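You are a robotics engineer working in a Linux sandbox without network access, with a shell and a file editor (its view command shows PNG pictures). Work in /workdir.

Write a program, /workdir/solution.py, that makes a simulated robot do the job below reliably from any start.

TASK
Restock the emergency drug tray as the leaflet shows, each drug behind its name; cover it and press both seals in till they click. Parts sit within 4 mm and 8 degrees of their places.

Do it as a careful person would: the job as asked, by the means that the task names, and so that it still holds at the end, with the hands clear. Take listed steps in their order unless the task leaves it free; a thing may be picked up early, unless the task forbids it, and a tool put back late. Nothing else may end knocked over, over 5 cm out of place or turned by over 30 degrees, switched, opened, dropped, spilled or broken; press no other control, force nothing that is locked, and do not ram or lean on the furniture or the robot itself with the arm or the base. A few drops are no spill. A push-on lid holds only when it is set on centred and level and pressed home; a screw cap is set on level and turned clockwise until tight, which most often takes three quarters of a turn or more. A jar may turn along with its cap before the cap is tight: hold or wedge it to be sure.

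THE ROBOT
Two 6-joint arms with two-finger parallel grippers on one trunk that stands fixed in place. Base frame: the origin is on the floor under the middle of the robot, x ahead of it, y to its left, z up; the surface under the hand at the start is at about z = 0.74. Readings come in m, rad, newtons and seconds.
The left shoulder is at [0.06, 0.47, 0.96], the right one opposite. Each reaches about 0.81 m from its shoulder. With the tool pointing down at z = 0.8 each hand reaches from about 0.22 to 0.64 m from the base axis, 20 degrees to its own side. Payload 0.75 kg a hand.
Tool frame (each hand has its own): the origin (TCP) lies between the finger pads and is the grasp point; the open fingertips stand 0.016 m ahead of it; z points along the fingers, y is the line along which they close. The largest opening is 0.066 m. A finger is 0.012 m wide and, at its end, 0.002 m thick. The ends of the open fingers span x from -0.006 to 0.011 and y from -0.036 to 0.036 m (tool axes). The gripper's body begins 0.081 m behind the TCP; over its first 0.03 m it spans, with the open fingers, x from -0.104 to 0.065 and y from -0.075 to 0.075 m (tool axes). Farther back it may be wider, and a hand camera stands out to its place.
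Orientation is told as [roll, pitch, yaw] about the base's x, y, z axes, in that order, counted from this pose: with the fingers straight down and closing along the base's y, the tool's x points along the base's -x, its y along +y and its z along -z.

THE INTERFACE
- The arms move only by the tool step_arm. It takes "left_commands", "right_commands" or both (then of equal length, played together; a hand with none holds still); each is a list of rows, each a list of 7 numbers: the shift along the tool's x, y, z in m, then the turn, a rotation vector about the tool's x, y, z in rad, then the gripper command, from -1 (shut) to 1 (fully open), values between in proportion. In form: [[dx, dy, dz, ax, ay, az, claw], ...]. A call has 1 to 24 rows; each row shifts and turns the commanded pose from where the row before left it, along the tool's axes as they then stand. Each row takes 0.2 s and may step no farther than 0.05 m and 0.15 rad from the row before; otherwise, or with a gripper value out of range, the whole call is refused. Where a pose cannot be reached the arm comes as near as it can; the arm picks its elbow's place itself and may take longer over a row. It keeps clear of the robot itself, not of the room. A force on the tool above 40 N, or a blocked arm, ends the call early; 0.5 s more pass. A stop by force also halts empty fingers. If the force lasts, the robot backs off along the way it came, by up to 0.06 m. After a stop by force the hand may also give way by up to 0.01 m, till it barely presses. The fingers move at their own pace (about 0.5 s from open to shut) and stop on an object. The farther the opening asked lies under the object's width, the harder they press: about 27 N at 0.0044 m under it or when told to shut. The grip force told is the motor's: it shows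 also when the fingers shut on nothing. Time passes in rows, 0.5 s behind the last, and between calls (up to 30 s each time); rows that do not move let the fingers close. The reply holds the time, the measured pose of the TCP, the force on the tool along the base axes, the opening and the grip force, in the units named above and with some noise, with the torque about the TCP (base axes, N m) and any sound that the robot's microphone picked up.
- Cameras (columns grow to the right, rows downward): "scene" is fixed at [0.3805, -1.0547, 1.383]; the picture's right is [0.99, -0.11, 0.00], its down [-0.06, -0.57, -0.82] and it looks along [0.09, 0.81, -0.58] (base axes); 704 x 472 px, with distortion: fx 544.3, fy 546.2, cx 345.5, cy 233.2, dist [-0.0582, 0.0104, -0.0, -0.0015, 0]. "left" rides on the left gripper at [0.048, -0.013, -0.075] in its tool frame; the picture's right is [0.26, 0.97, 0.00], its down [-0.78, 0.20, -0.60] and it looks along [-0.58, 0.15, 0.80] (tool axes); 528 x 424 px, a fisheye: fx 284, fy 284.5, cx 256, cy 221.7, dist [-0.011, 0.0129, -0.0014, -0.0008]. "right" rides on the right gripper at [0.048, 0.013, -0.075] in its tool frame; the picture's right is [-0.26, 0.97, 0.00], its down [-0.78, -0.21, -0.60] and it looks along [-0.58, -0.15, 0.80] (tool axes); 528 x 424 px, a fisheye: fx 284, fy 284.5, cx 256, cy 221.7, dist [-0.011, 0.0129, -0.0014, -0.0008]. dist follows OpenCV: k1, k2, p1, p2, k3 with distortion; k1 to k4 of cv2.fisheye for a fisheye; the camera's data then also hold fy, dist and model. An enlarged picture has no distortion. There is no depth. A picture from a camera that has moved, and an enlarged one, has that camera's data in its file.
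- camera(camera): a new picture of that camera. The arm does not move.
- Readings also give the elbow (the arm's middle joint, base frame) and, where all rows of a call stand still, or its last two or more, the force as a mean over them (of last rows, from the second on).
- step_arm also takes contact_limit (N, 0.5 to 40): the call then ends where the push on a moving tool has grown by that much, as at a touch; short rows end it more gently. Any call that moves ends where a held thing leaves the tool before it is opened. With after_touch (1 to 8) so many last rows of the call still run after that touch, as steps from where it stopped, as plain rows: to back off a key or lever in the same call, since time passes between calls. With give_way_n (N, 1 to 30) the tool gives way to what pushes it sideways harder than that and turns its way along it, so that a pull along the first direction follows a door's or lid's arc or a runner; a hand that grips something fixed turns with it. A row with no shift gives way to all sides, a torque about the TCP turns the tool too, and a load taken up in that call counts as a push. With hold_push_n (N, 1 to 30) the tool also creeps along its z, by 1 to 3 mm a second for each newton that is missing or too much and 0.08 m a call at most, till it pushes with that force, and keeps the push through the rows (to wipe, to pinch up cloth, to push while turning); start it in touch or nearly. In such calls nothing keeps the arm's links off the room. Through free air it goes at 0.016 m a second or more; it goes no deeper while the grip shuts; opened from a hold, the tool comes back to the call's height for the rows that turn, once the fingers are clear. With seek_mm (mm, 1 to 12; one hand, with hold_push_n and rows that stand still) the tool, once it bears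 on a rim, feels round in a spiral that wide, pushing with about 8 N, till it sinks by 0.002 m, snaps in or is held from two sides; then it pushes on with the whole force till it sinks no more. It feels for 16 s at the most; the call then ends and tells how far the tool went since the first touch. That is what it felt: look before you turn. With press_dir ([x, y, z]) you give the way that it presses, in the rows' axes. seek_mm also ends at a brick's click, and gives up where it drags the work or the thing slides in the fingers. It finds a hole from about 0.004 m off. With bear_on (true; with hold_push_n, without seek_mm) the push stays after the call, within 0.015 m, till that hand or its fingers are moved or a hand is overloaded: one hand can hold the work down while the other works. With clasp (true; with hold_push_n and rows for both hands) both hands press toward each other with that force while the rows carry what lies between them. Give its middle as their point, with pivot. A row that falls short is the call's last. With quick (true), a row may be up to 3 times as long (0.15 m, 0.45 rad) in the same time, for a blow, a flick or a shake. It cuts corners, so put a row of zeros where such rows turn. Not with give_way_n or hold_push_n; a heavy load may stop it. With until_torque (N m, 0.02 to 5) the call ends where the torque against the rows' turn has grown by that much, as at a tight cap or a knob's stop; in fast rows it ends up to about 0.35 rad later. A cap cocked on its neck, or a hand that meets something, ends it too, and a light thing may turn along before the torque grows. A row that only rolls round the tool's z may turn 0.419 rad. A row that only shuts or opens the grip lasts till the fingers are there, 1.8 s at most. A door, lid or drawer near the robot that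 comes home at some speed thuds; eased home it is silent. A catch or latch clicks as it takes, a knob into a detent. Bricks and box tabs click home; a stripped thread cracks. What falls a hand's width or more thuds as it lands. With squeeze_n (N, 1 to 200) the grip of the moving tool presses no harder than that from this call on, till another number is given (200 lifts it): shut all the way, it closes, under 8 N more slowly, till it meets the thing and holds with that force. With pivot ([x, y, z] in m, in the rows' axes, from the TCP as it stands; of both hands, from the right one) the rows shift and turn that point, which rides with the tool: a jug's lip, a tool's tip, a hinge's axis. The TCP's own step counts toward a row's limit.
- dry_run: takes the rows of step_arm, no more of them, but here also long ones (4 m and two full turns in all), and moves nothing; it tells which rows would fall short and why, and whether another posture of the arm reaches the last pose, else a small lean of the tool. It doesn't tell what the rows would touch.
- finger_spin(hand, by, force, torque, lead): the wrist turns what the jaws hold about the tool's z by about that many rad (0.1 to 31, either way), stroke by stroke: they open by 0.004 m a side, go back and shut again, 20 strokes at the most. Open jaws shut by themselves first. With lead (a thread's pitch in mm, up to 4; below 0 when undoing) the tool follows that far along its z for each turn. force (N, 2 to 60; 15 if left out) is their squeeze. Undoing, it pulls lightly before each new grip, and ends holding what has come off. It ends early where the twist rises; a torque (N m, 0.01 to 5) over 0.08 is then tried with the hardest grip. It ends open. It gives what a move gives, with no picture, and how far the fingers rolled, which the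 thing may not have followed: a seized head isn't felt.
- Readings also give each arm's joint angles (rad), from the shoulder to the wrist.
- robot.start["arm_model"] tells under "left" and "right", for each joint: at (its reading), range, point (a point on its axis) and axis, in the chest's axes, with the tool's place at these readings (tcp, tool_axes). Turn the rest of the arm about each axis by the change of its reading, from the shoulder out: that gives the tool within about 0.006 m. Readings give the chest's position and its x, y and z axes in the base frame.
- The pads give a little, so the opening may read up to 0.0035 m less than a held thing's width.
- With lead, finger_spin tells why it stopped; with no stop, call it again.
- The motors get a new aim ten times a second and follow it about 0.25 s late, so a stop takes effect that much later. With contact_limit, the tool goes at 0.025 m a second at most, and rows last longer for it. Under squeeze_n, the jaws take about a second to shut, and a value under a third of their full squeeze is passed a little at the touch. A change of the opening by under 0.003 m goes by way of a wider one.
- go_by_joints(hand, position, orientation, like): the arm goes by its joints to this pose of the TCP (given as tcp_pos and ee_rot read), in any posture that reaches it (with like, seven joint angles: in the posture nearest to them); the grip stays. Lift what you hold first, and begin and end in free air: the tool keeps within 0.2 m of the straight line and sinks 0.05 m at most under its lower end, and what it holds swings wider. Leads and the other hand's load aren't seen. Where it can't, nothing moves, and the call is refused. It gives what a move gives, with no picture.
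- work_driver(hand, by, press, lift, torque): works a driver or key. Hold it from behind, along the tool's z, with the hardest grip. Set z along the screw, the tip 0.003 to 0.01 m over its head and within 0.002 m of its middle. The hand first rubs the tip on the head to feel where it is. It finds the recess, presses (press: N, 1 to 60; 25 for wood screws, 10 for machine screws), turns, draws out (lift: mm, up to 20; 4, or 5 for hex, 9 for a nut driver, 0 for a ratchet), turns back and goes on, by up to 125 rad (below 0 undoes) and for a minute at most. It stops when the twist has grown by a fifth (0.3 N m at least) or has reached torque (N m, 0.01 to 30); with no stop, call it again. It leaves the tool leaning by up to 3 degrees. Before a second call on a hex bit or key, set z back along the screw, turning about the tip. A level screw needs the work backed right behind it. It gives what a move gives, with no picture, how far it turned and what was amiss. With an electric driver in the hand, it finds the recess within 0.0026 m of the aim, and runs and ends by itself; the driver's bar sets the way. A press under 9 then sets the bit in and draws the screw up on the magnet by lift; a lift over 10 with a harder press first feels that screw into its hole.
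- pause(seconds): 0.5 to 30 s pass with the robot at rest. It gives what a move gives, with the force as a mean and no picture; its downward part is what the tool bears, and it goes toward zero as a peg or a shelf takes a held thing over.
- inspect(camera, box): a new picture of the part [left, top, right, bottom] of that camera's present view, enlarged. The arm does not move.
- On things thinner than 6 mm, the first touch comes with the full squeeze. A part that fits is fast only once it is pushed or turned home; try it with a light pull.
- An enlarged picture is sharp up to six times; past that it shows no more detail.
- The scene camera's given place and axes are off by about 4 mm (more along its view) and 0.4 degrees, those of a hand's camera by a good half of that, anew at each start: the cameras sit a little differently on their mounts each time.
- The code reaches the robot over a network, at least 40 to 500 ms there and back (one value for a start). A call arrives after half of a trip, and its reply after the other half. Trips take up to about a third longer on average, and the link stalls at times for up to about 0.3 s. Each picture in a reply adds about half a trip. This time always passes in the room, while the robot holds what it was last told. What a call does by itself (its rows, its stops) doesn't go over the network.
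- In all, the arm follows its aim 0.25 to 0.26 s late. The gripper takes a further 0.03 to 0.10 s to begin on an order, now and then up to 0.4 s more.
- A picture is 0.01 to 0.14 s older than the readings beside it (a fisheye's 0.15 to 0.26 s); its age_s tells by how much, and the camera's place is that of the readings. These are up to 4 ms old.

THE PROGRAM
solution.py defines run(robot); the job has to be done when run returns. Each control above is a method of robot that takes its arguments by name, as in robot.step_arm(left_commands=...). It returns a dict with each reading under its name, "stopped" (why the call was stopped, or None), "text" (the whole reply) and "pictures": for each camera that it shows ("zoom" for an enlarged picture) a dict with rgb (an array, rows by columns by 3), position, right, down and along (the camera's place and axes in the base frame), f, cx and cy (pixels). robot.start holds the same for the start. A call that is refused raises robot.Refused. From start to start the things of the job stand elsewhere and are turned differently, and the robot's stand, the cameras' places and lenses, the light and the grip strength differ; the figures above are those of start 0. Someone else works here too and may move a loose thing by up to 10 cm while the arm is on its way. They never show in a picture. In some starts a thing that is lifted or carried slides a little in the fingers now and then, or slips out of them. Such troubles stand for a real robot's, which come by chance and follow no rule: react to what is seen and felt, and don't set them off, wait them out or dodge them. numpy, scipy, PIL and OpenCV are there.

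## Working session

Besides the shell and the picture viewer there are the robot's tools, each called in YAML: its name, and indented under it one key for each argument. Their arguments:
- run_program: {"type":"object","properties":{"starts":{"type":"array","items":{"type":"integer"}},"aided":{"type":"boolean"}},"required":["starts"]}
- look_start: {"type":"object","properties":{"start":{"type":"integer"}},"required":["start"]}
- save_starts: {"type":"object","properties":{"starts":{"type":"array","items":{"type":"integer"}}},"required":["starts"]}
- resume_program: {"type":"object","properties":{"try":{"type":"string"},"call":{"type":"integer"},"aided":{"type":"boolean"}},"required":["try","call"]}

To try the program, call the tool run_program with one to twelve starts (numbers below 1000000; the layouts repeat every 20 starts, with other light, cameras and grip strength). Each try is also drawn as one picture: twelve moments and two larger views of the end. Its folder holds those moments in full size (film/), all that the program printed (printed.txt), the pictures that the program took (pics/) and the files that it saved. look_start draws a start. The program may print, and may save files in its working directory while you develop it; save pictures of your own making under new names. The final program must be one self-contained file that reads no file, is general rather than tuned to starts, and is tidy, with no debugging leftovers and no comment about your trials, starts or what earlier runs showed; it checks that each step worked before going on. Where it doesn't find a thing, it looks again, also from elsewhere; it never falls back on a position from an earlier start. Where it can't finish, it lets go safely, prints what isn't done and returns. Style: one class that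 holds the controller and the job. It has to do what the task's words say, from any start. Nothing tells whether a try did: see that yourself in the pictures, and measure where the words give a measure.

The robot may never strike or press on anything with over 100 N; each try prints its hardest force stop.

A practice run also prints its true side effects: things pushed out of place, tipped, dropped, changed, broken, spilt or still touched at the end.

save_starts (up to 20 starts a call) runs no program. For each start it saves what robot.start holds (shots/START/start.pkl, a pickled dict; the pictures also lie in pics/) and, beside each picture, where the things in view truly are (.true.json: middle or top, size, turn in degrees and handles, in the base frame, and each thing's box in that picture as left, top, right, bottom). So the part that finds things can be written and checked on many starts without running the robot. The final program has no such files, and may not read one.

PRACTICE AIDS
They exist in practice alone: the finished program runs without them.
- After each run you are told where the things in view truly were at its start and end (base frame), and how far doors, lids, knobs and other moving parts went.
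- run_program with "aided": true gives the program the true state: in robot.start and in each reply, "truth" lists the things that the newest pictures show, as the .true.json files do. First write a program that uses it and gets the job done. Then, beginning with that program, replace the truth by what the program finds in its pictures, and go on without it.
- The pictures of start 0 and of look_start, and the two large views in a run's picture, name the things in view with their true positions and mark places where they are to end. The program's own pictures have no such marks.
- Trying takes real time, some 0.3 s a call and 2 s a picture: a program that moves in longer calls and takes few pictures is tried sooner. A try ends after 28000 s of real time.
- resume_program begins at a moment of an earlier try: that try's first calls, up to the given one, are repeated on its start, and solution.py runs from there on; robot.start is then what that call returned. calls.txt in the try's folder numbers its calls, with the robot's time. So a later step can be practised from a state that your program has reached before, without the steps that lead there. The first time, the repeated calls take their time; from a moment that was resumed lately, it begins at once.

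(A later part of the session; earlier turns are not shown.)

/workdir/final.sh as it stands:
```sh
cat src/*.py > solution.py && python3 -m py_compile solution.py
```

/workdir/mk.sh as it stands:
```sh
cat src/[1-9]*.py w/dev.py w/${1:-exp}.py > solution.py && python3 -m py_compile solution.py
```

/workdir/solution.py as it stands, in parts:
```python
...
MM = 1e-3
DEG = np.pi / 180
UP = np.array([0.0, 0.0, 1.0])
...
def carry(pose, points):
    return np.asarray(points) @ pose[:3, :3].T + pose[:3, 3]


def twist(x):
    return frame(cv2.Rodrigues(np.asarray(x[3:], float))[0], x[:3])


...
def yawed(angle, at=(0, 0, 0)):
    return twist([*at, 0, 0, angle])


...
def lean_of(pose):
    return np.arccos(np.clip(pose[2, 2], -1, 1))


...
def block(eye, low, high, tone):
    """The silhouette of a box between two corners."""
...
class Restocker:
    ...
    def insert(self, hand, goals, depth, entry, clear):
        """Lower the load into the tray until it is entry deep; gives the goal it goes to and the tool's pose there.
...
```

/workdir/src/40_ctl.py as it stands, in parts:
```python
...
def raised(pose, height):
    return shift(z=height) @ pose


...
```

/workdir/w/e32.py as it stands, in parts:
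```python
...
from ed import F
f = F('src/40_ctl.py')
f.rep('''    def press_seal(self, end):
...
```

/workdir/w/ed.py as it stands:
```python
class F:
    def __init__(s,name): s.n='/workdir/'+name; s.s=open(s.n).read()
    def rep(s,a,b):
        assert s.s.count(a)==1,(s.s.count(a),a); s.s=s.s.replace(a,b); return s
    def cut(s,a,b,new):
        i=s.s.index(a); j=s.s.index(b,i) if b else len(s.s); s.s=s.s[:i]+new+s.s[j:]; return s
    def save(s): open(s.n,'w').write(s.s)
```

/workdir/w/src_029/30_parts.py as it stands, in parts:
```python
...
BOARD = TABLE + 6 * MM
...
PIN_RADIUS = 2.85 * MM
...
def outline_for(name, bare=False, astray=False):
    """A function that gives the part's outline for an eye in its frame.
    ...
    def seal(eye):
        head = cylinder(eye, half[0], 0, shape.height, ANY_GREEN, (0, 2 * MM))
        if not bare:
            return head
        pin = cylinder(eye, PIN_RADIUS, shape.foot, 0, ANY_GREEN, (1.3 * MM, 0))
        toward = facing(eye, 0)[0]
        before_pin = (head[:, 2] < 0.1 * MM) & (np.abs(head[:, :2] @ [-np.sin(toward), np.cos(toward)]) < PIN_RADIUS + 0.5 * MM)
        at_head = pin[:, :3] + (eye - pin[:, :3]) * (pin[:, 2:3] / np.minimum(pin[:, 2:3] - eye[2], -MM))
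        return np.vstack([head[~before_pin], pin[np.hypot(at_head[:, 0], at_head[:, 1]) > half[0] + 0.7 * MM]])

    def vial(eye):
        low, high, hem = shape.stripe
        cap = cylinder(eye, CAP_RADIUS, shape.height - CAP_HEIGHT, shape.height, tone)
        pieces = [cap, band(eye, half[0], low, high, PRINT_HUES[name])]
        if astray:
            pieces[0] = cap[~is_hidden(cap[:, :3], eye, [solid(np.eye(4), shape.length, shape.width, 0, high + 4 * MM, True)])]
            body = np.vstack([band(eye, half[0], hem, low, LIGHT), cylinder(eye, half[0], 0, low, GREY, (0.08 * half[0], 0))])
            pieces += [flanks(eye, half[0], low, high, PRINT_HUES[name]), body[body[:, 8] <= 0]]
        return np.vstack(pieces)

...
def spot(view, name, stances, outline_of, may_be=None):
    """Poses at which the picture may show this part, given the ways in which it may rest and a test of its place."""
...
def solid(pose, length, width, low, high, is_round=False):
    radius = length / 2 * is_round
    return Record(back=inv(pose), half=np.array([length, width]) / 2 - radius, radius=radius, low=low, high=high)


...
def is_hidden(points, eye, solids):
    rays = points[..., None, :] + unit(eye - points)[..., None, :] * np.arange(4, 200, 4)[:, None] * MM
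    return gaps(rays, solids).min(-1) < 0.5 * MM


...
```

```bash
cd /workdir; for n in 534 554 578 1187; do sed -n ${n}p solution.py; done; cat > w/e33.py <<'EOF'
import sys; sys.path.insert(0,'w')
from ed import F
f = F('src/30_parts.py')
f.rep('''            pieces[0] = cap[~is_hidden(cap[:, :3], eye, [solid(np.eye(4), shape.length, shape.width, 0, high + 4 * MM, True)])]
''','''            glass = solid(np.eye(4), shape.length, shape.width, 0, high + 4 * MM, True)
            pieces[0] = cap[~is_hidden(cap[:, :3], eye, [glass])]
''') if False else None
f.rep('''        before_pin = (head[:, 2] < 0.1 * MM) & (np.abs(head[:, :2] @ [-np.sin(toward), np.cos(toward)]) < PIN_RADIUS + 0.5 * MM)
''','''        aside = np.abs(head[:, :2] @ [-np.sin(toward), np.cos(toward)])
        before_pin = (head[:, 2] < 0.1 * MM) & (aside < PIN_RADIUS + 0.5 * MM)
''') if False else None
EOF
rm w/e33.py
```

```text
        outline, (x, y, z) = block(eye, -half, half + shape.height * UP, tone), (half[0], half[1] * np.sign(eye[1]), shape.stripe[0])
    return [yawed(heading * DEG, (BOARD - 2 * MM + size / 2) * UP) @ twist([0, 0, 0, 0, (90 + pitch) * DEG, 0]) @ yawed(spin * DEG)
    marks = [carry(stance, (shape.height - (6 if shape.is_round or lean_of(stance) < 0.5 else 24) * MM) * UP) for stance in stances]
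            starts = spot(view, name, [raised(stance, floor - BOARD) for stance in stances], outline_for(name, True, True), may_be)
```

```bash
cd /workdir; cat > w/e33.py <<'EOF'
import sys; sys.path.insert(0,'w')
from ed import F
f = F('src/30_parts.py')
f.rep('''        outline, (x, y, z) = block(eye, -half, half + shape.height * UP, tone), (half[0], half[1] * np.sign(eye[1]), shape.stripe[0])
''','''        outline = block(eye, -half, half + shape.height * UP, tone)
        x, y, z = half[0], half[1] * np.sign(eye[1]), shape.stripe[0]
''')
f.rep('''    return [yawed(heading * DEG, (BOARD - 2 * MM + size / 2) * UP) @ twist([0, 0, 0, 0, (90 + pitch) * DEG, 0]) @ yawed(spin * DEG)
''','''    return [yawed(heading * DEG, (BOARD - 2 * MM + size / 2) * UP)
            @ twist([0, 0, 0, 0, (90 + pitch) * DEG, 0]) @ yawed(spin * DEG)
''')
f.rep('''    marks = [carry(stance, (shape.height - (6 if shape.is_round or lean_of(stance) < 0.5 else 24) * MM) * UP) for stance in stances]
''','''    marks = [carry(stance, (shape.height - (6 if shape.is_round or lean_of(stance) < 0.5 else 24) * MM) * UP)
             for stance in stances]
''')
f.save()
f = F('src/40_ctl.py')
f.rep('''            starts = spot(view, name, [raised(stance, floor - BOARD) for stance in stances], outline_for(name, True, True), may_be)
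''','''            on_floor = [raised(stance, floor - BOARD) for stance in stances]
            starts = spot(view, name, on_floor, outline_for(name, True, True), may_be)
''')
f.save()
EOF
python3 w/e33.py && sh final.sh && diff w/final_031.py solution.py | grep -c '^[<>]'; awk 'length>130' solution.py | wc -l; grep -nE "open\(|pickle|truth|^class " solution.py; cp solution.py w/final_032.py
```

```text
16
0
741:class Restocker:
```

run_program:
  starts: [83,84,85,86,87,88,89,90,91,92,93,94]

```text
start 83: the program ran to its end; ended at 923 s after 505 calls; force stops 0; side effects: none; picture: runs/032_start83/film.png
truly, at the start (base frame, m): emergency drug tray middle [0.459, -0.256, 0.757], turned -94.0 degrees; adrenaline vial middle [0.383, -0.026, 0.772], turned -115.0 degrees; adrenaline vial middle [0.328, 0.028, 0.772], turned -78.0 degrees; adrenaline vial middle [0.438, 0.082, 0.772], turned -91.0 degrees; atropine vial middle [0.383, 0.136, 0.772], turned -104.0 degrees; atropine vial middle [0.438, -0.026, 0.772], turned -67.0 degrees; atropine vial middle [0.328, 0.136, 0.772], turned -80.0 degrees; naloxone vial middle [0.383, 0.082, 0.772], turned -93.0 degrees; naloxone vial middle [0.438, 0.028, 0.772], turned -106.0 degrees; amiodarone vial middle [0.328, -0.026, 0.772], turned -69.0 degrees; amiodarone vial middle [0.438, 0.136, 0.772], turned -82.0 degrees; lidocaine vial middle [0.328, 0.082, 0.772], turned -95.0 degrees; lidocaine vial middle [0.383, 0.028, 0.772], turned -108.0 degrees; glucose vial middle [0.503, 0.127, 0.782], turned -98.0 degrees; calcium carton middle [0.573, 0.125, 0.779], turned -85.0 degrees; glucose vial middle [0.503, 0.052, 0.782], turned -78.0 degrees
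truly, at the end (base frame, m): emergency drug tray middle [0.459, -0.256, 0.757], turned -94.0 degrees; adrenaline vial middle [0.406, -0.189, 0.78], turned -98.0 degrees; adrenaline vial middle [0.409, -0.147, 0.78], turned -81.0 degrees; adrenaline vial middle [0.403, -0.232, 0.78], turned -74.0 degrees; atropine vial middle [0.395, -0.356, 0.78], turned -108.0 degrees; atropine vial middle [0.401, -0.272, 0.78], turned -50.0 degrees; atropine vial middle [0.398, -0.314, 0.78], turned -73.0 degrees; naloxone vial middle [0.458, -0.192, 0.78], turned -126.0 degrees; naloxone vial middle [0.461, -0.15, 0.78], turned -119.0 degrees; amiodarone vial middle [0.456, -0.234, 0.78], turned -72.0 degrees; amiodarone vial middle [0.453, -0.276, 0.78], turned -75.0 degrees; lidocaine vial middle [0.45, -0.318, 0.78], turned -98.0 degrees; lidocaine vial middle [0.447, -0.359, 0.78], turned -110.0 degrees; glucose vial middle [0.517, -0.225, 0.79], turned -101.0 degrees; calcium carton middle [0.512, -0.293, 0.787], turned -93.0 degrees; glucose vial middle [0.521, -0.161, 0.79], turned -81.0 degrees
The tray is stocked, covered and sealed.

start 84: the program ran to its end; ended at 872 s after 508 calls; force stops 0; side effects: none; picture: runs/032_start84/film.png
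truly, at the start (base frame, m): emergency drug tray middle [0.479, -0.244, 0.757], turned -88.0 degrees; adrenaline vial middle [0.383, -0.026, 0.772], turned -115.0 degrees; adrenaline vial middle [0.328, 0.028, 0.772], turned -78.0 degrees; adrenaline vial middle [0.438, 0.082, 0.772], turned -91.0 degrees; atropine vial middle [0.383, 0.136, 0.772], turned -104.0 degrees; atropine vial middle [0.438, -0.026, 0.772], turned -67.0 degrees; atropine vial middle [0.328, 0.136, 0.772], turned -80.0 degrees; naloxone vial middle [0.383, 0.082, 0.772], turned -93.0 degrees; naloxone vial middle [0.438, 0.028, 0.772], turned -106.0 degrees; amiodarone vial middle [0.328, -0.026, 0.772], turned -69.0 degrees; amiodarone vial middle [0.438, 0.136, 0.772], turned -82.0 degrees; lidocaine vial middle [0.328, 0.082, 0.772], turned -95.0 degrees; lidocaine vial middle [0.383, 0.028, 0.772], turned -108.0 degrees; glucose vial middle [0.503, 0.127, 0.782], turned -98.0 degrees; calcium carton middle [0.573, 0.125, 0.779], turned -85.0 degrees; glucose vial middle [0.503, 0.052, 0.782], turned -78.0 degrees
truly, at the end (base frame, m): emergency drug tray middle [0.479, -0.244, 0.757], turned -88.0 degrees; adrenaline vial middle [0.419, -0.14, 0.78], turned -115.0 degrees; adrenaline vial middle [0.42, -0.183, 0.78], turned -67.0 degrees; adrenaline vial middle [0.422, -0.225, 0.78], turned -70.0 degrees; atropine vial middle [0.426, -0.35, 0.78], turned -103.0 degrees; atropine vial middle [0.423, -0.266, 0.78], turned -55.0 degrees; atropine vial middle [0.424, -0.309, 0.78], turned -79.0 degrees; naloxone vial middle [0.472, -0.18, 0.78], turned -121.0 degrees; naloxone vial middle [0.471, -0.139, 0.78], turned -105.0 degrees; amiodarone vial middle [0.473, -0.223, 0.78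], turned -58.0 degrees; amiodarone vial middle [0.475, -0.265, 0.78], turned -72.0 degrees; lidocaine vial middle [0.476, -0.307, 0.78], turned -94.0 degrees; lidocaine vial middle [0.478, -0.349, 0.78], turned -107.0 degrees; glucose vial middle [0.534, -0.208, 0.79], turned -97.0 degrees; calcium carton middle [0.536, -0.276, 0.787], turned -88.0 degrees; glucose vial middle [0.532, -0.145, 0.79], turned -77.0 degrees
The tray is stocked, covered and sealed.

start 85: the program ran to its end; ended at 855 s after 515 calls; force stops 0; side effects: none; picture: runs/032_start85/film.png
truly, at the start (base frame, m): emergency drug tray middle [0.447, -0.264, 0.757], turned -76.0 degrees; adrenaline vial middle [0.383, -0.026, 0.772], turned -115.0 degrees; adrenaline vial middle [0.328, 0.028, 0.772], turned -78.0 degrees; adrenaline vial middle [0.438, 0.082, 0.772], turned -91.0 degrees; atropine vial middle [0.383, 0.136, 0.772], turned -104.0 degrees; atropine vial middle [0.438, -0.026, 0.772], turned -67.0 degrees; atropine vial middle [0.328, 0.136, 0.772], turned -80.0 degrees; naloxone vial middle [0.383, 0.082, 0.772], turned -93.0 degrees; naloxone vial middle [0.438, 0.028, 0.772], turned -106.0 degrees; amiodarone vial middle [0.328, -0.026, 0.772], turned -69.0 degrees; amiodarone vial middle [0.438, 0.136, 0.772], turned -82.0 degrees; lidocaine vial middle [0.328, 0.082, 0.772], turned -95.0 degrees; lidocaine vial middle [0.383, 0.028, 0.772], turned -108.0 degrees; glucose vial middle [0.503, 0.127, 0.782], turned -98.0 degrees; calcium carton middle [0.573, 0.125, 0.779], turned -85.0 degrees; glucose vial middle [0.503, 0.052, 0.782], turned -78.0 degrees
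truly, at the end (base frame, m): emergency drug tray middle [0.447, -0.264, 0.757], turned -76.0 degrees; adrenaline vial middle [0.367, -0.177, 0.78], turned -101.0 degrees; adrenaline vial middle [0.378, -0.217, 0.78], turned -54.0 degrees; adrenaline vial middle [0.388, -0.259, 0.78], turned -57.0 degrees; atropine vial middle [0.419, -0.379, 0.78], turned -90.0 degrees; atropine vial middle [0.398, -0.299, 0.78], turned -42.0 degrees; atropine vial middle [0.408, -0.338, 0.78], turned -68.0 degrees; naloxone vial middle [0.428, -0.205, 0.78], turned -99.0 degrees; naloxone vial middle [0.417, -0.164, 0.78], turned -92.0 degrees; amiodarone vial middle [0.438, -0.246, 0.78], turned -45.0 degrees; amiodarone vial middle [0.449, -0.286, 0.78], turned -48.0 degrees; lidocaine vial middle [0.458, -0.327, 0.78], turned -81.0 degrees; lidocaine vial middle [0.47, -0.368, 0.78], turned -84.0 degrees; glucose vial middle [0.494, -0.218, 0.79], turned -72.0 degrees; calcium carton middle [0.51, -0.283, 0.787], turned -76.0 degrees; glucose vial middle [0.479, -0.156, 0.79], turned -64.0 degrees
Trouble: the glucose is no longer where it was
The tray is stocked, covered and sealed.

start 86: the program ran to its end; ended at 880 s after 532 calls; force stops 0; side effects: none; picture: runs/032_start86/film.png
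truly, at the start (base frame, m): emergency drug tray middle [0.46, -0.252, 0.757], turned -90.0 degrees; adrenaline vial middle [0.383, -0.026, 0.772], turned -115.0 degrees; adrenaline vial middle [0.328, 0.028, 0.772], turned -78.0 degrees; adrenaline vial middle [0.438, 0.082, 0.772], turned -91.0 degrees; atropine vial middle [0.383, 0.136, 0.772], turned -104.0 degrees; atropine vial middle [0.438, -0.026, 0.772], turned -67.0 degrees; atropine vial middle [0.328, 0.136, 0.772], turned -80.0 degrees; naloxone vial middle [0.383, 0.082, 0.772], turned -93.0 degrees; naloxone vial middle [0.438, 0.028, 0.772], turned -106.0 degrees; amiodarone vial middle [0.328, -0.026, 0.772], turned -69.0 degrees; amiodarone vial middle [0.438, 0.136, 0.772], turned -82.0 degrees; lidocaine vial middle [0.328, 0.082, 0.772], turned -95.0 degrees; lidocaine vial middle [0.383, 0.028, 0.772], turned -108.0 degrees; glucose vial middle [0.503, 0.127, 0.782], turned -98.0 degrees; calcium carton middle [0.573, 0.125, 0.779], turned -85.0 degrees; glucose vial middle [0.503, 0.052, 0.782], turned -78.0 degrees
truly, at the end (base frame, m): emergency drug tray middle [0.46, -0.252, 0.757], turned -90.0 degrees; adrenaline vial middle [0.404, -0.146, 0.78], turned -116.0 degrees; adrenaline vial middle [0.404, -0.188, 0.78], turned -69.0 degrees; adrenaline vial middle [0.404, -0.231, 0.78], turned -72.0 degrees; atropine vial middle [0.405, -0.356, 0.78], turned -106.0 degrees; atropine vial middle [0.404, -0.273, 0.78], turned -48.0 degrees; atropine vial middle [0.405, -0.314, 0.78], turned -81.0 degrees; naloxone vial middle [0.456, -0.188, 0.78], turned -124.0 degrees; naloxone vial middle [0.456, -0.148, 0.78], turned -107.0 degrees; amiodarone vial middle [0.456, -0.231, 0.78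], turned -70.0 degrees; amiodarone vial middle [0.456, -0.272, 0.78], turned -73.0 degrees; lidocaine vial middle [0.456, -0.314, 0.78], turned -96.0 degrees; lidocaine vial middle [0.456, -0.357, 0.78], turned -89.0 degrees; glucose vial middle [0.517, -0.218, 0.79], turned -99.0 degrees; calcium carton middle [0.517, -0.285, 0.787], turned -90.0 degrees; glucose vial middle [0.518, -0.155, 0.79], turned -71.0 degrees
The tray is stocked, covered and sealed.

start 87: the program ran to its end; ended at 988 s after 516 calls; force stops 0; side effects: none; picture: runs/032_start87/film.png
truly, at the start (base frame, m): emergency drug tray middle [0.464, -0.252, 0.757], turned -88.0 degrees; adrenaline vial middle [0.383, -0.026, 0.772], turned -115.0 degrees; adrenaline vial middle [0.328, 0.028, 0.772], turned -78.0 degrees; adrenaline vial middle [0.438, 0.082, 0.772], turned -91.0 degrees; atropine vial middle [0.383, 0.136, 0.772], turned -104.0 degrees; atropine vial middle [0.438, -0.026, 0.772], turned -67.0 degrees; atropine vial middle [0.328, 0.136, 0.772], turned -80.0 degrees; naloxone vial middle [0.383, 0.082, 0.772], turned -93.0 degrees; naloxone vial middle [0.438, 0.028, 0.772], turned -106.0 degrees; amiodarone vial middle [0.328, -0.026, 0.772], turned -69.0 degrees; amiodarone vial middle [0.438, 0.136, 0.772], turned -82.0 degrees; lidocaine vial middle [0.328, 0.082, 0.772], turned -95.0 degrees; lidocaine vial middle [0.383, 0.028, 0.772], turned -108.0 degrees; glucose vial middle [0.503, 0.127, 0.782], turned -98.0 degrees; calcium carton middle [0.573, 0.125, 0.779], turned -85.0 degrees; glucose vial middle [0.503, 0.052, 0.782], turned -78.0 degrees
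truly, at the end (base frame, m): emergency drug tray middle [0.464, -0.252, 0.757], turned -88.0 degrees; adrenaline vial middle [0.404, -0.149, 0.78], turned -111.0 degrees; adrenaline vial middle [0.406, -0.191, 0.78], turned -66.0 degrees; adrenaline vial middle [0.408, -0.233, 0.78], turned -68.0 degrees; atropine vial middle [0.412, -0.36, 0.78], turned -101.0 degrees; atropine vial middle [0.409, -0.276, 0.78], turned -54.0 degrees; atropine vial middle [0.41, -0.318, 0.78], turned -78.0 degrees; naloxone vial middle [0.458, -0.19, 0.78], turned -100.0 degrees; naloxone vial middle [0.457, -0.148, 0.78], turned -103.0 degrees; amiodarone vial middle [0.46, -0.232, 0.78], turned -67.0 degrees; amiodarone vial middle [0.461, -0.274, 0.78], turned -60.0 degrees; lidocaine vial middle [0.462, -0.316, 0.78], turned -92.0 degrees; lidocaine vial middle [0.464, -0.358, 0.78], turned -105.0 degrees; glucose vial middle [0.52, -0.217, 0.79], turned -95.0 degrees; calcium carton middle [0.522, -0.284, 0.787], turned -89.0 degrees; glucose vial middle [0.518, -0.153, 0.79], turned -65.0 degrees
The tray is stocked, covered and sealed.

start 88: the program ran to its end; ended at 858 s after 522 calls; force stops 0; side effects: none; picture: runs/032_start88/film.png
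truly, at the start (base frame, m): emergency drug tray middle [0.451, -0.27, 0.757], turned -92.0 degrees; adrenaline vial middle [0.383, -0.026, 0.772], turned -115.0 degrees; adrenaline vial middle [0.328, 0.028, 0.772], turned -78.0 degrees; adrenaline vial middle [0.438, 0.082, 0.772], turned -91.0 degrees; atropine vial middle [0.383, 0.136, 0.772], turned -104.0 degrees; atropine vial middle [0.438, -0.026, 0.772], turned -67.0 degrees; atropine vial middle [0.328, 0.136, 0.772], turned -80.0 degrees; naloxone vial middle [0.383, 0.082, 0.772], turned -93.0 degrees; naloxone vial middle [0.438, 0.028, 0.772], turned -106.0 degrees; amiodarone vial middle [0.328, -0.026, 0.772], turned -69.0 degrees; amiodarone vial middle [0.438, 0.136, 0.772], turned -82.0 degrees; lidocaine vial middle [0.328, 0.082, 0.772], turned -95.0 degrees; lidocaine vial middle [0.383, 0.028, 0.772], turned -108.0 degrees; glucose vial middle [0.503, 0.127, 0.782], turned -98.0 degrees; calcium carton middle [0.573, 0.125, 0.779], turned -85.0 degrees; glucose vial middle [0.503, 0.052, 0.782], turned -78.0 degrees
truly, at the end (base frame, m): emergency drug tray middle [0.451, -0.27, 0.757], turned -92.0 degrees; adrenaline vial middle [0.399, -0.204, 0.78], turned -98.0 degrees; adrenaline vial middle [0.4, -0.161, 0.78], turned -82.0 degrees; adrenaline vial middle [0.397, -0.246, 0.78], turned -78.0 degrees; atropine vial middle [0.39, -0.372, 0.78], turned -109.0 degrees; atropine vial middle [0.395, -0.288, 0.78], turned -50.0 degrees; atropine vial middle [0.393, -0.33, 0.78], turned -73.0 degrees; naloxone vial middle [0.452, -0.164, 0.78], turned -106.0 degrees; naloxone vial middle [0.45, -0.206, 0.78], turned -109.0 degrees; amiodarone vial middle [0.449, -0.248, 0.78],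 turned -55.0 degrees; amiodarone vial middle [0.447, -0.29, 0.78], turned -76.0 degrees; lidocaine vial middle [0.446, -0.332, 0.78], turned -98.0 degrees; lidocaine vial middle [0.444, -0.374, 0.78], turned -91.0 degrees; glucose vial middle [0.51, -0.238, 0.79], turned -100.0 degrees; calcium carton middle [0.506, -0.305, 0.787], turned -93.0 degrees; glucose vial middle [0.511, -0.175, 0.79], turned -71.0 degrees
The tray is stocked, covered and sealed.

start 89: the program ran to its end; ended at 852 s after 528 calls; force stops 0; side effects: none; picture: runs/032_start89/film.png
truly, at the start (base frame, m): emergency drug tray middle [0.453, -0.245, 0.757], turned -92.0 degrees; adrenaline vial middle [0.383, -0.026, 0.772], turned -115.0 degrees; adrenaline vial middle [0.328, 0.028, 0.772], turned -78.0 degrees; adrenaline vial middle [0.438, 0.082, 0.772], turned -91.0 degrees; atropine vial middle [0.383, 0.136, 0.772], turned -104.0 degrees; atropine vial middle [0.438, -0.026, 0.772], turned -67.0 degrees; atropine vial middle [0.328, 0.136, 0.772], turned -80.0 degrees; naloxone vial middle [0.383, 0.082, 0.772], turned -93.0 degrees; naloxone vial middle [0.438, 0.028, 0.772], turned -106.0 degrees; amiodarone vial middle [0.328, -0.026, 0.772], turned -69.0 degrees; amiodarone vial middle [0.438, 0.136, 0.772], turned -82.0 degrees; lidocaine vial middle [0.328, 0.082, 0.772], turned -95.0 degrees; lidocaine vial middle [0.383, 0.028, 0.772], turned -108.0 degrees; glucose vial middle [0.503, 0.127, 0.782], turned -98.0 degrees; calcium carton middle [0.573, 0.125, 0.779], turned -85.0 degrees; glucose vial middle [0.503, 0.052, 0.782], turned -78.0 degrees
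truly, at the end (base frame, m): emergency drug tray middle [0.453, -0.245, 0.757], turned -92.0 degrees; adrenaline vial middle [0.399, -0.138, 0.78], turned -117.0 degrees; adrenaline vial middle [0.398, -0.181, 0.78], turned -74.0 degrees; adrenaline vial middle [0.397, -0.222, 0.78], turned -63.0 degrees; atropine vial middle [0.394, -0.347, 0.78], turned -107.0 degrees; atropine vial middle [0.395, -0.265, 0.78], turned -59.0 degrees; atropine vial middle [0.395, -0.305, 0.78], turned -73.0 degrees; naloxone vial middle [0.452, -0.14, 0.78], turned -106.0 degrees; naloxone vial middle [0.451, -0.182, 0.78], turned -109.0 degrees; amiodarone vial middle [0.449, -0.223, 0.78], turned -54.0 degrees; amiodarone vial middle [0.447, -0.266, 0.78], turned -75.0 degrees; lidocaine vial middle [0.446, -0.307, 0.78], turned -92.0 degrees; lidocaine vial middle [0.446, -0.35, 0.78], turned -100.0 degrees; glucose vial middle [0.51, -0.212, 0.79], turned -101.0 degrees; calcium carton middle [0.508, -0.28, 0.787], turned -92.0 degrees; glucose vial middle [0.512, -0.149, 0.79], turned -81.0 degrees
The tray is stocked, covered and sealed.

start 90: the program ran to its end; ended at 1050 s after 550 calls; force stops 0; side effects: none; picture: runs/032_start90/film.png
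truly, at the start (base frame, m): emergency drug tray middle [0.487, -0.281, 0.757], turned -88.0 degrees; adrenaline vial middle [0.383, -0.026, 0.772], turned -115.0 degrees; adrenaline vial middle [0.328, 0.028, 0.772], turned -78.0 degrees; adrenaline vial middle [0.438, 0.082, 0.772], turned -91.0 degrees; atropine vial middle [0.383, 0.136, 0.772], turned -104.0 degrees; atropine vial middle [0.438, -0.026, 0.772], turned -67.0 degrees; atropine vial middle [0.328, 0.136, 0.772], turned -80.0 degrees; naloxone vial middle [0.383, 0.082, 0.772], turned -93.0 degrees; naloxone vial middle [0.438, 0.028, 0.772], turned -106.0 degrees; amiodarone vial middle [0.328, -0.026, 0.772], turned -69.0 degrees; amiodarone vial middle [0.438, 0.136, 0.772], turned -82.0 degrees; lidocaine vial middle [0.328, 0.082, 0.772], turned -95.0 degrees; lidocaine vial middle [0.383, 0.028, 0.772], turned -108.0 degrees; glucose vial middle [0.503, 0.127, 0.782], turned -98.0 degrees; calcium carton middle [0.573, 0.125, 0.779], turned -85.0 degrees; glucose vial middle [0.503, 0.052, 0.782], turned -78.0 degrees
truly, at the end (base frame, m): emergency drug tray middle [0.487, -0.281, 0.757], turned -88.0 degrees; adrenaline vial middle [0.428, -0.178, 0.78], turned -113.0 degrees; adrenaline vial middle [0.43, -0.221, 0.78], turned -67.0 degrees; adrenaline vial middle [0.431, -0.263, 0.78], turned -72.0 degrees; atropine vial middle [0.435, -0.388, 0.78], turned -102.0 degrees; atropine vial middle [0.432, -0.305, 0.78], turned -55.0 degrees; atropine vial middle [0.433, -0.347, 0.78], turned -68.0 degrees; naloxone vial middle [0.481, -0.219, 0.78], turned -120.0 degrees; naloxone vial middle [0.481, -0.176, 0.78], turned -104.0 degrees; amiodarone vial middle [0.482, -0.261,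 0.78], turned -68.0 degrees; amiodarone vial middle [0.485, -0.303, 0.78], turned -71.0 degrees; lidocaine vial middle [0.486, -0.344, 0.78], turned -93.0 degrees; lidocaine vial middle [0.487, -0.387, 0.78], turned -106.0 degrees; glucose vial middle [0.544, -0.246, 0.79], turned -85.0 degrees; calcium carton middle [0.546, -0.314, 0.787], turned -89.0 degrees; glucose vial middle [0.541, -0.182, 0.79], turned -66.0 degrees
Trouble: no hand can take the magnesium to its place
The tray is stocked, covered and sealed.

start 91: the program ran to its end; ended at 832 s after 507 calls; force stops 0; side effects: none; picture: runs/032_start91/film.png
truly, at the start (base frame, m): emergency drug tray middle [0.502, -0.247, 0.757], turned -89.0 degrees; adrenaline vial middle [0.383, -0.026, 0.772], turned -115.0 degrees; adrenaline vial middle [0.328, 0.028, 0.772], turned -78.0 degrees; adrenaline vial middle [0.438, 0.082, 0.772], turned -91.0 degrees; atropine vial middle [0.383, 0.136, 0.772], turned -104.0 degrees; atropine vial middle [0.438, -0.026, 0.772], turned -67.0 degrees; atropine vial middle [0.328, 0.136, 0.772], turned -80.0 degrees; naloxone vial middle [0.383, 0.082, 0.772], turned -93.0 degrees; naloxone vial middle [0.438, 0.028, 0.772], turned -106.0 degrees; amiodarone vial middle [0.328, -0.026, 0.772], turned -69.0 degrees; amiodarone vial middle [0.438, 0.136, 0.772], turned -82.0 degrees; lidocaine vial middle [0.328, 0.082, 0.772], turned -95.0 degrees; lidocaine vial middle [0.383, 0.028, 0.772], turned -108.0 degrees; glucose vial middle [0.503, 0.127, 0.782], turned -98.0 degrees; calcium carton middle [0.573, 0.125, 0.779], turned -85.0 degrees; glucose vial middle [0.503, 0.052, 0.782], turned -78.0 degrees
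truly, at the end (base frame, m): emergency drug tray middle [0.502, -0.247, 0.757], turned -89.0 degrees; adrenaline vial middle [0.446, -0.184, 0.78], turned -94.0 degrees; adrenaline vial middle [0.445, -0.142, 0.78], turned -77.0 degrees; adrenaline vial middle [0.445, -0.226, 0.78], turned -81.0 degrees; atropine vial middle [0.447, -0.351, 0.78], turned -104.0 degrees; atropine vial middle [0.445, -0.269, 0.78], turned -56.0 degrees; atropine vial middle [0.447, -0.309, 0.78], turned -79.0 degrees; naloxone vial middle [0.497, -0.141, 0.78], turned -103.0 degrees; naloxone vial middle [0.497, -0.184, 0.78], turned -76.0 degrees; amiodarone vial middle [0.497, -0.225, 0.78], turned -69.0 degrees; amiodarone vial middle [0.498, -0.267, 0.78], turned -62.0 degrees; lidocaine vial middle [0.498, -0.309, 0.78], turned -94.0 degrees; lidocaine vial middle [0.499, -0.351, 0.78], turned -107.0 degrees; glucose vial middle [0.558, -0.211, 0.79], turned -97.0 degrees; calcium carton middle [0.559, -0.279, 0.787], turned -89.0 degrees; glucose vial middle [0.558, -0.148, 0.79], turned -87.0 degrees
The tray is stocked, covered and sealed.

start 92: the program ran to its end; ended at 918 s after 499 calls; force stops 0; side effects: none; picture: runs/032_start92/film.png
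truly, at the start (base frame, m): emergency drug tray middle [0.472, -0.243, 0.757], turned -90.0 degrees; adrenaline vial middle [0.385, -0.035, 0.772], turned -114.0 degrees; adrenaline vial middle [0.33, 0.018, 0.772], turned -77.0 degrees; adrenaline vial middle [0.439, 0.074, 0.772], turned -90.0 degrees; atropine vial middle [0.383, 0.127, 0.772], turned -103.0 degrees; atropine vial middle [0.44, -0.034, 0.772], turned -66.0 degrees; atropine vial middle [0.328, 0.126, 0.772], turned -79.0 degrees; naloxone vial middle [0.384, 0.073, 0.772], turned -92.0 degrees; naloxone vial middle [0.44, 0.02, 0.772], turned -105.0 degrees; amiodarone vial middle [0.33, -0.036, 0.772], turned -68.0 degrees; amiodarone vial middle [0.438, 0.128, 0.772], turned -81.0 degrees; lidocaine vial middle [0.329, 0.072, 0.772], turned -94.0 degrees; lidocaine vial middle [0.385, 0.019, 0.772], turned -107.0 degrees; glucose vial middle [0.503, 0.119, 0.782], turned -97.0 degrees; calcium carton middle [0.573, 0.118, 0.779], turned -84.0 degrees; glucose vial middle [0.504, 0.044, 0.782], turned -77.0 degrees
truly, at the end (base frame, m): emergency drug tray middle [0.472, -0.243, 0.757], turned -90.0 degrees; adrenaline vial middle [0.415, -0.139, 0.78], turned -114.0 degrees; adrenaline vial middle [0.415, -0.181, 0.78], turned -68.0 degrees; adrenaline vial middle [0.416, -0.223, 0.78], turned -76.0 degrees; atropine vial middle [0.417, -0.348, 0.78], turned -105.0 degrees; atropine vial middle [0.417, -0.265, 0.78], turned -56.0 degrees; atropine vial middle [0.416, -0.307, 0.78], turned -69.0 degrees; naloxone vial middle [0.468, -0.18, 0.78], turned -93.0 degrees; naloxone vial middle [0.468, -0.139, 0.78], turned -106.0 degrees; amiodarone vial middle [0.468, -0.223, 0.78],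 turned -69.0 degrees; amiodarone vial middle [0.468, -0.263, 0.78], turned -91.0 degrees; lidocaine vial middle [0.469, -0.306, 0.78], turned -94.0 degrees; lidocaine vial middle [0.469, -0.348, 0.78], turned -107.0 degrees; glucose vial middle [0.528, -0.21, 0.79], turned -97.0 degrees; calcium carton middle [0.529, -0.277, 0.787], turned -90.0 degrees; glucose vial middle [0.528, -0.146, 0.79], turned -77.0 degrees
The tray is stocked, covered and sealed.

start 93: the program ran to its end; ended at 914 s after 519 calls; force stops 0; side effects: none; picture: runs/032_start93/film.png
truly, at the start (base frame, m): emergency drug tray middle [0.463, -0.279, 0.757], turned -87.0 degrees; adrenaline vial middle [0.383, -0.026, 0.772], turned -115.0 degrees; adrenaline vial middle [0.328, 0.028, 0.772], turned -78.0 degrees; adrenaline vial middle [0.438, 0.082, 0.772], turned -91.0 degrees; atropine vial middle [0.383, 0.136, 0.772], turned -104.0 degrees; atropine vial middle [0.438, -0.026, 0.772], turned -67.0 degrees; atropine vial middle [0.328, 0.136, 0.772], turned -80.0 degrees; naloxone vial middle [0.383, 0.082, 0.772], turned -93.0 degrees; naloxone vial middle [0.438, 0.028, 0.772], turned -106.0 degrees; amiodarone vial middle [0.328, -0.026, 0.772], turned -69.0 degrees; amiodarone vial middle [0.438, 0.136, 0.772], turned -82.0 degrees; lidocaine vial middle [0.328, 0.082, 0.772], turned -95.0 degrees; lidocaine vial middle [0.383, 0.028, 0.772], turned -108.0 degrees; glucose vial middle [0.503, 0.127, 0.782], turned -98.0 degrees; calcium carton middle [0.573, 0.125, 0.779], turned -85.0 degrees; glucose vial middle [0.503, 0.052, 0.782], turned -78.0 degrees
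truly, at the end (base frame, m): emergency drug tray middle [0.463, -0.279, 0.757], turned -87.0 degrees; adrenaline vial middle [0.402, -0.178, 0.78], turned -112.0 degrees; adrenaline vial middle [0.404, -0.219, 0.78], turned -65.0 degrees; adrenaline vial middle [0.406, -0.26, 0.78], turned -68.0 degrees; atropine vial middle [0.413, -0.386, 0.78], turned -101.0 degrees; atropine vial middle [0.408, -0.303, 0.78], turned -44.0 degrees; atropine vial middle [0.412, -0.345, 0.78], turned -77.0 degrees; naloxone vial middle [0.456, -0.217, 0.78], turned -91.0 degrees; naloxone vial middle [0.454, -0.174, 0.78], turned -104.0 degrees; amiodarone vial middle [0.459, -0.258, 0.78], turned -66.0 degrees; amiodarone vial middle [0.459, -0.3, 0.78], turned -59.0 degrees; lidocaine vial middle [0.463, -0.341, 0.78], turned -92.0 degrees; lidocaine vial middle [0.465, -0.384, 0.78], turned -85.0 degrees; glucose vial middle [0.518, -0.243, 0.79], turned -95.0 degrees; calcium carton middle [0.521, -0.309, 0.787], turned -87.0 degrees; glucose vial middle [0.514, -0.179, 0.79], turned -75.0 degrees
The tray is stocked, covered and sealed.

start 94: the program ran to its end; ended at 984 s after 527 calls; force stops 0; side effects: none; picture: runs/032_start94/film.png
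truly, at the start (base frame, m): emergency drug tray middle [0.503, -0.275, 0.757], turned -90.0 degrees; adrenaline vial middle [0.383, -0.026, 0.772], turned -115.0 degrees; adrenaline vial middle [0.328, 0.028, 0.772], turned -78.0 degrees; adrenaline vial middle [0.438, 0.082, 0.772], turned -91.0 degrees; atropine vial middle [0.383, 0.136, 0.772], turned -104.0 degrees; atropine vial middle [0.438, -0.026, 0.772], turned -67.0 degrees; atropine vial middle [0.328, 0.136, 0.772], turned -80.0 degrees; naloxone vial middle [0.383, 0.082, 0.772], turned -93.0 degrees; naloxone vial middle [0.438, 0.028, 0.772], turned -106.0 degrees; amiodarone vial middle [0.328, -0.026, 0.772], turned -69.0 degrees; amiodarone vial middle [0.438, 0.136, 0.772], turned -82.0 degrees; lidocaine vial middle [0.328, 0.082, 0.772], turned -95.0 degrees; lidocaine vial middle [0.383, 0.028, 0.772], turned -108.0 degrees; glucose vial middle [0.503, 0.127, 0.782], turned -98.0 degrees; calcium carton middle [0.573, 0.125, 0.779], turned -85.0 degrees; glucose vial middle [0.503, 0.052, 0.782], turned -78.0 degrees
truly, at the end (base frame, m): emergency drug tray middle [0.503, -0.275, 0.757], turned -90.0 degrees; adrenaline vial middle [0.448, -0.171, 0.78], turned -115.0 degrees; adrenaline vial middle [0.447, -0.213, 0.78], turned -69.0 degrees; adrenaline vial middle [0.448, -0.255, 0.78], turned -81.0 degrees; atropine vial middle [0.447, -0.38, 0.78], turned -105.0 degrees; atropine vial middle [0.447, -0.296, 0.78], turned -57.0 degrees; atropine vial middle [0.446, -0.338, 0.78], turned -70.0 degrees; naloxone vial middle [0.5, -0.213, 0.78], turned -94.0 degrees; naloxone vial middle [0.499, -0.171, 0.78], turned -100.0 degrees; amiodarone vial middle [0.499, -0.255, 0.78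], turned -69.0 degrees; amiodarone vial middle [0.499, -0.297, 0.78], turned -73.0 degrees; lidocaine vial middle [0.499, -0.339, 0.78], turned -95.0 degrees; lidocaine vial middle [0.499, -0.381, 0.78], turned -108.0 degrees; glucose vial middle [0.56, -0.242, 0.79], turned -99.0 degrees; calcium carton middle [0.56, -0.31, 0.787], turned -90.0 degrees; glucose vial middle [0.56, -0.178, 0.79], turned -79.0 degrees
Trouble: the glucose slipped out of the fingers
The tray is stocked, covered and sealed.
```

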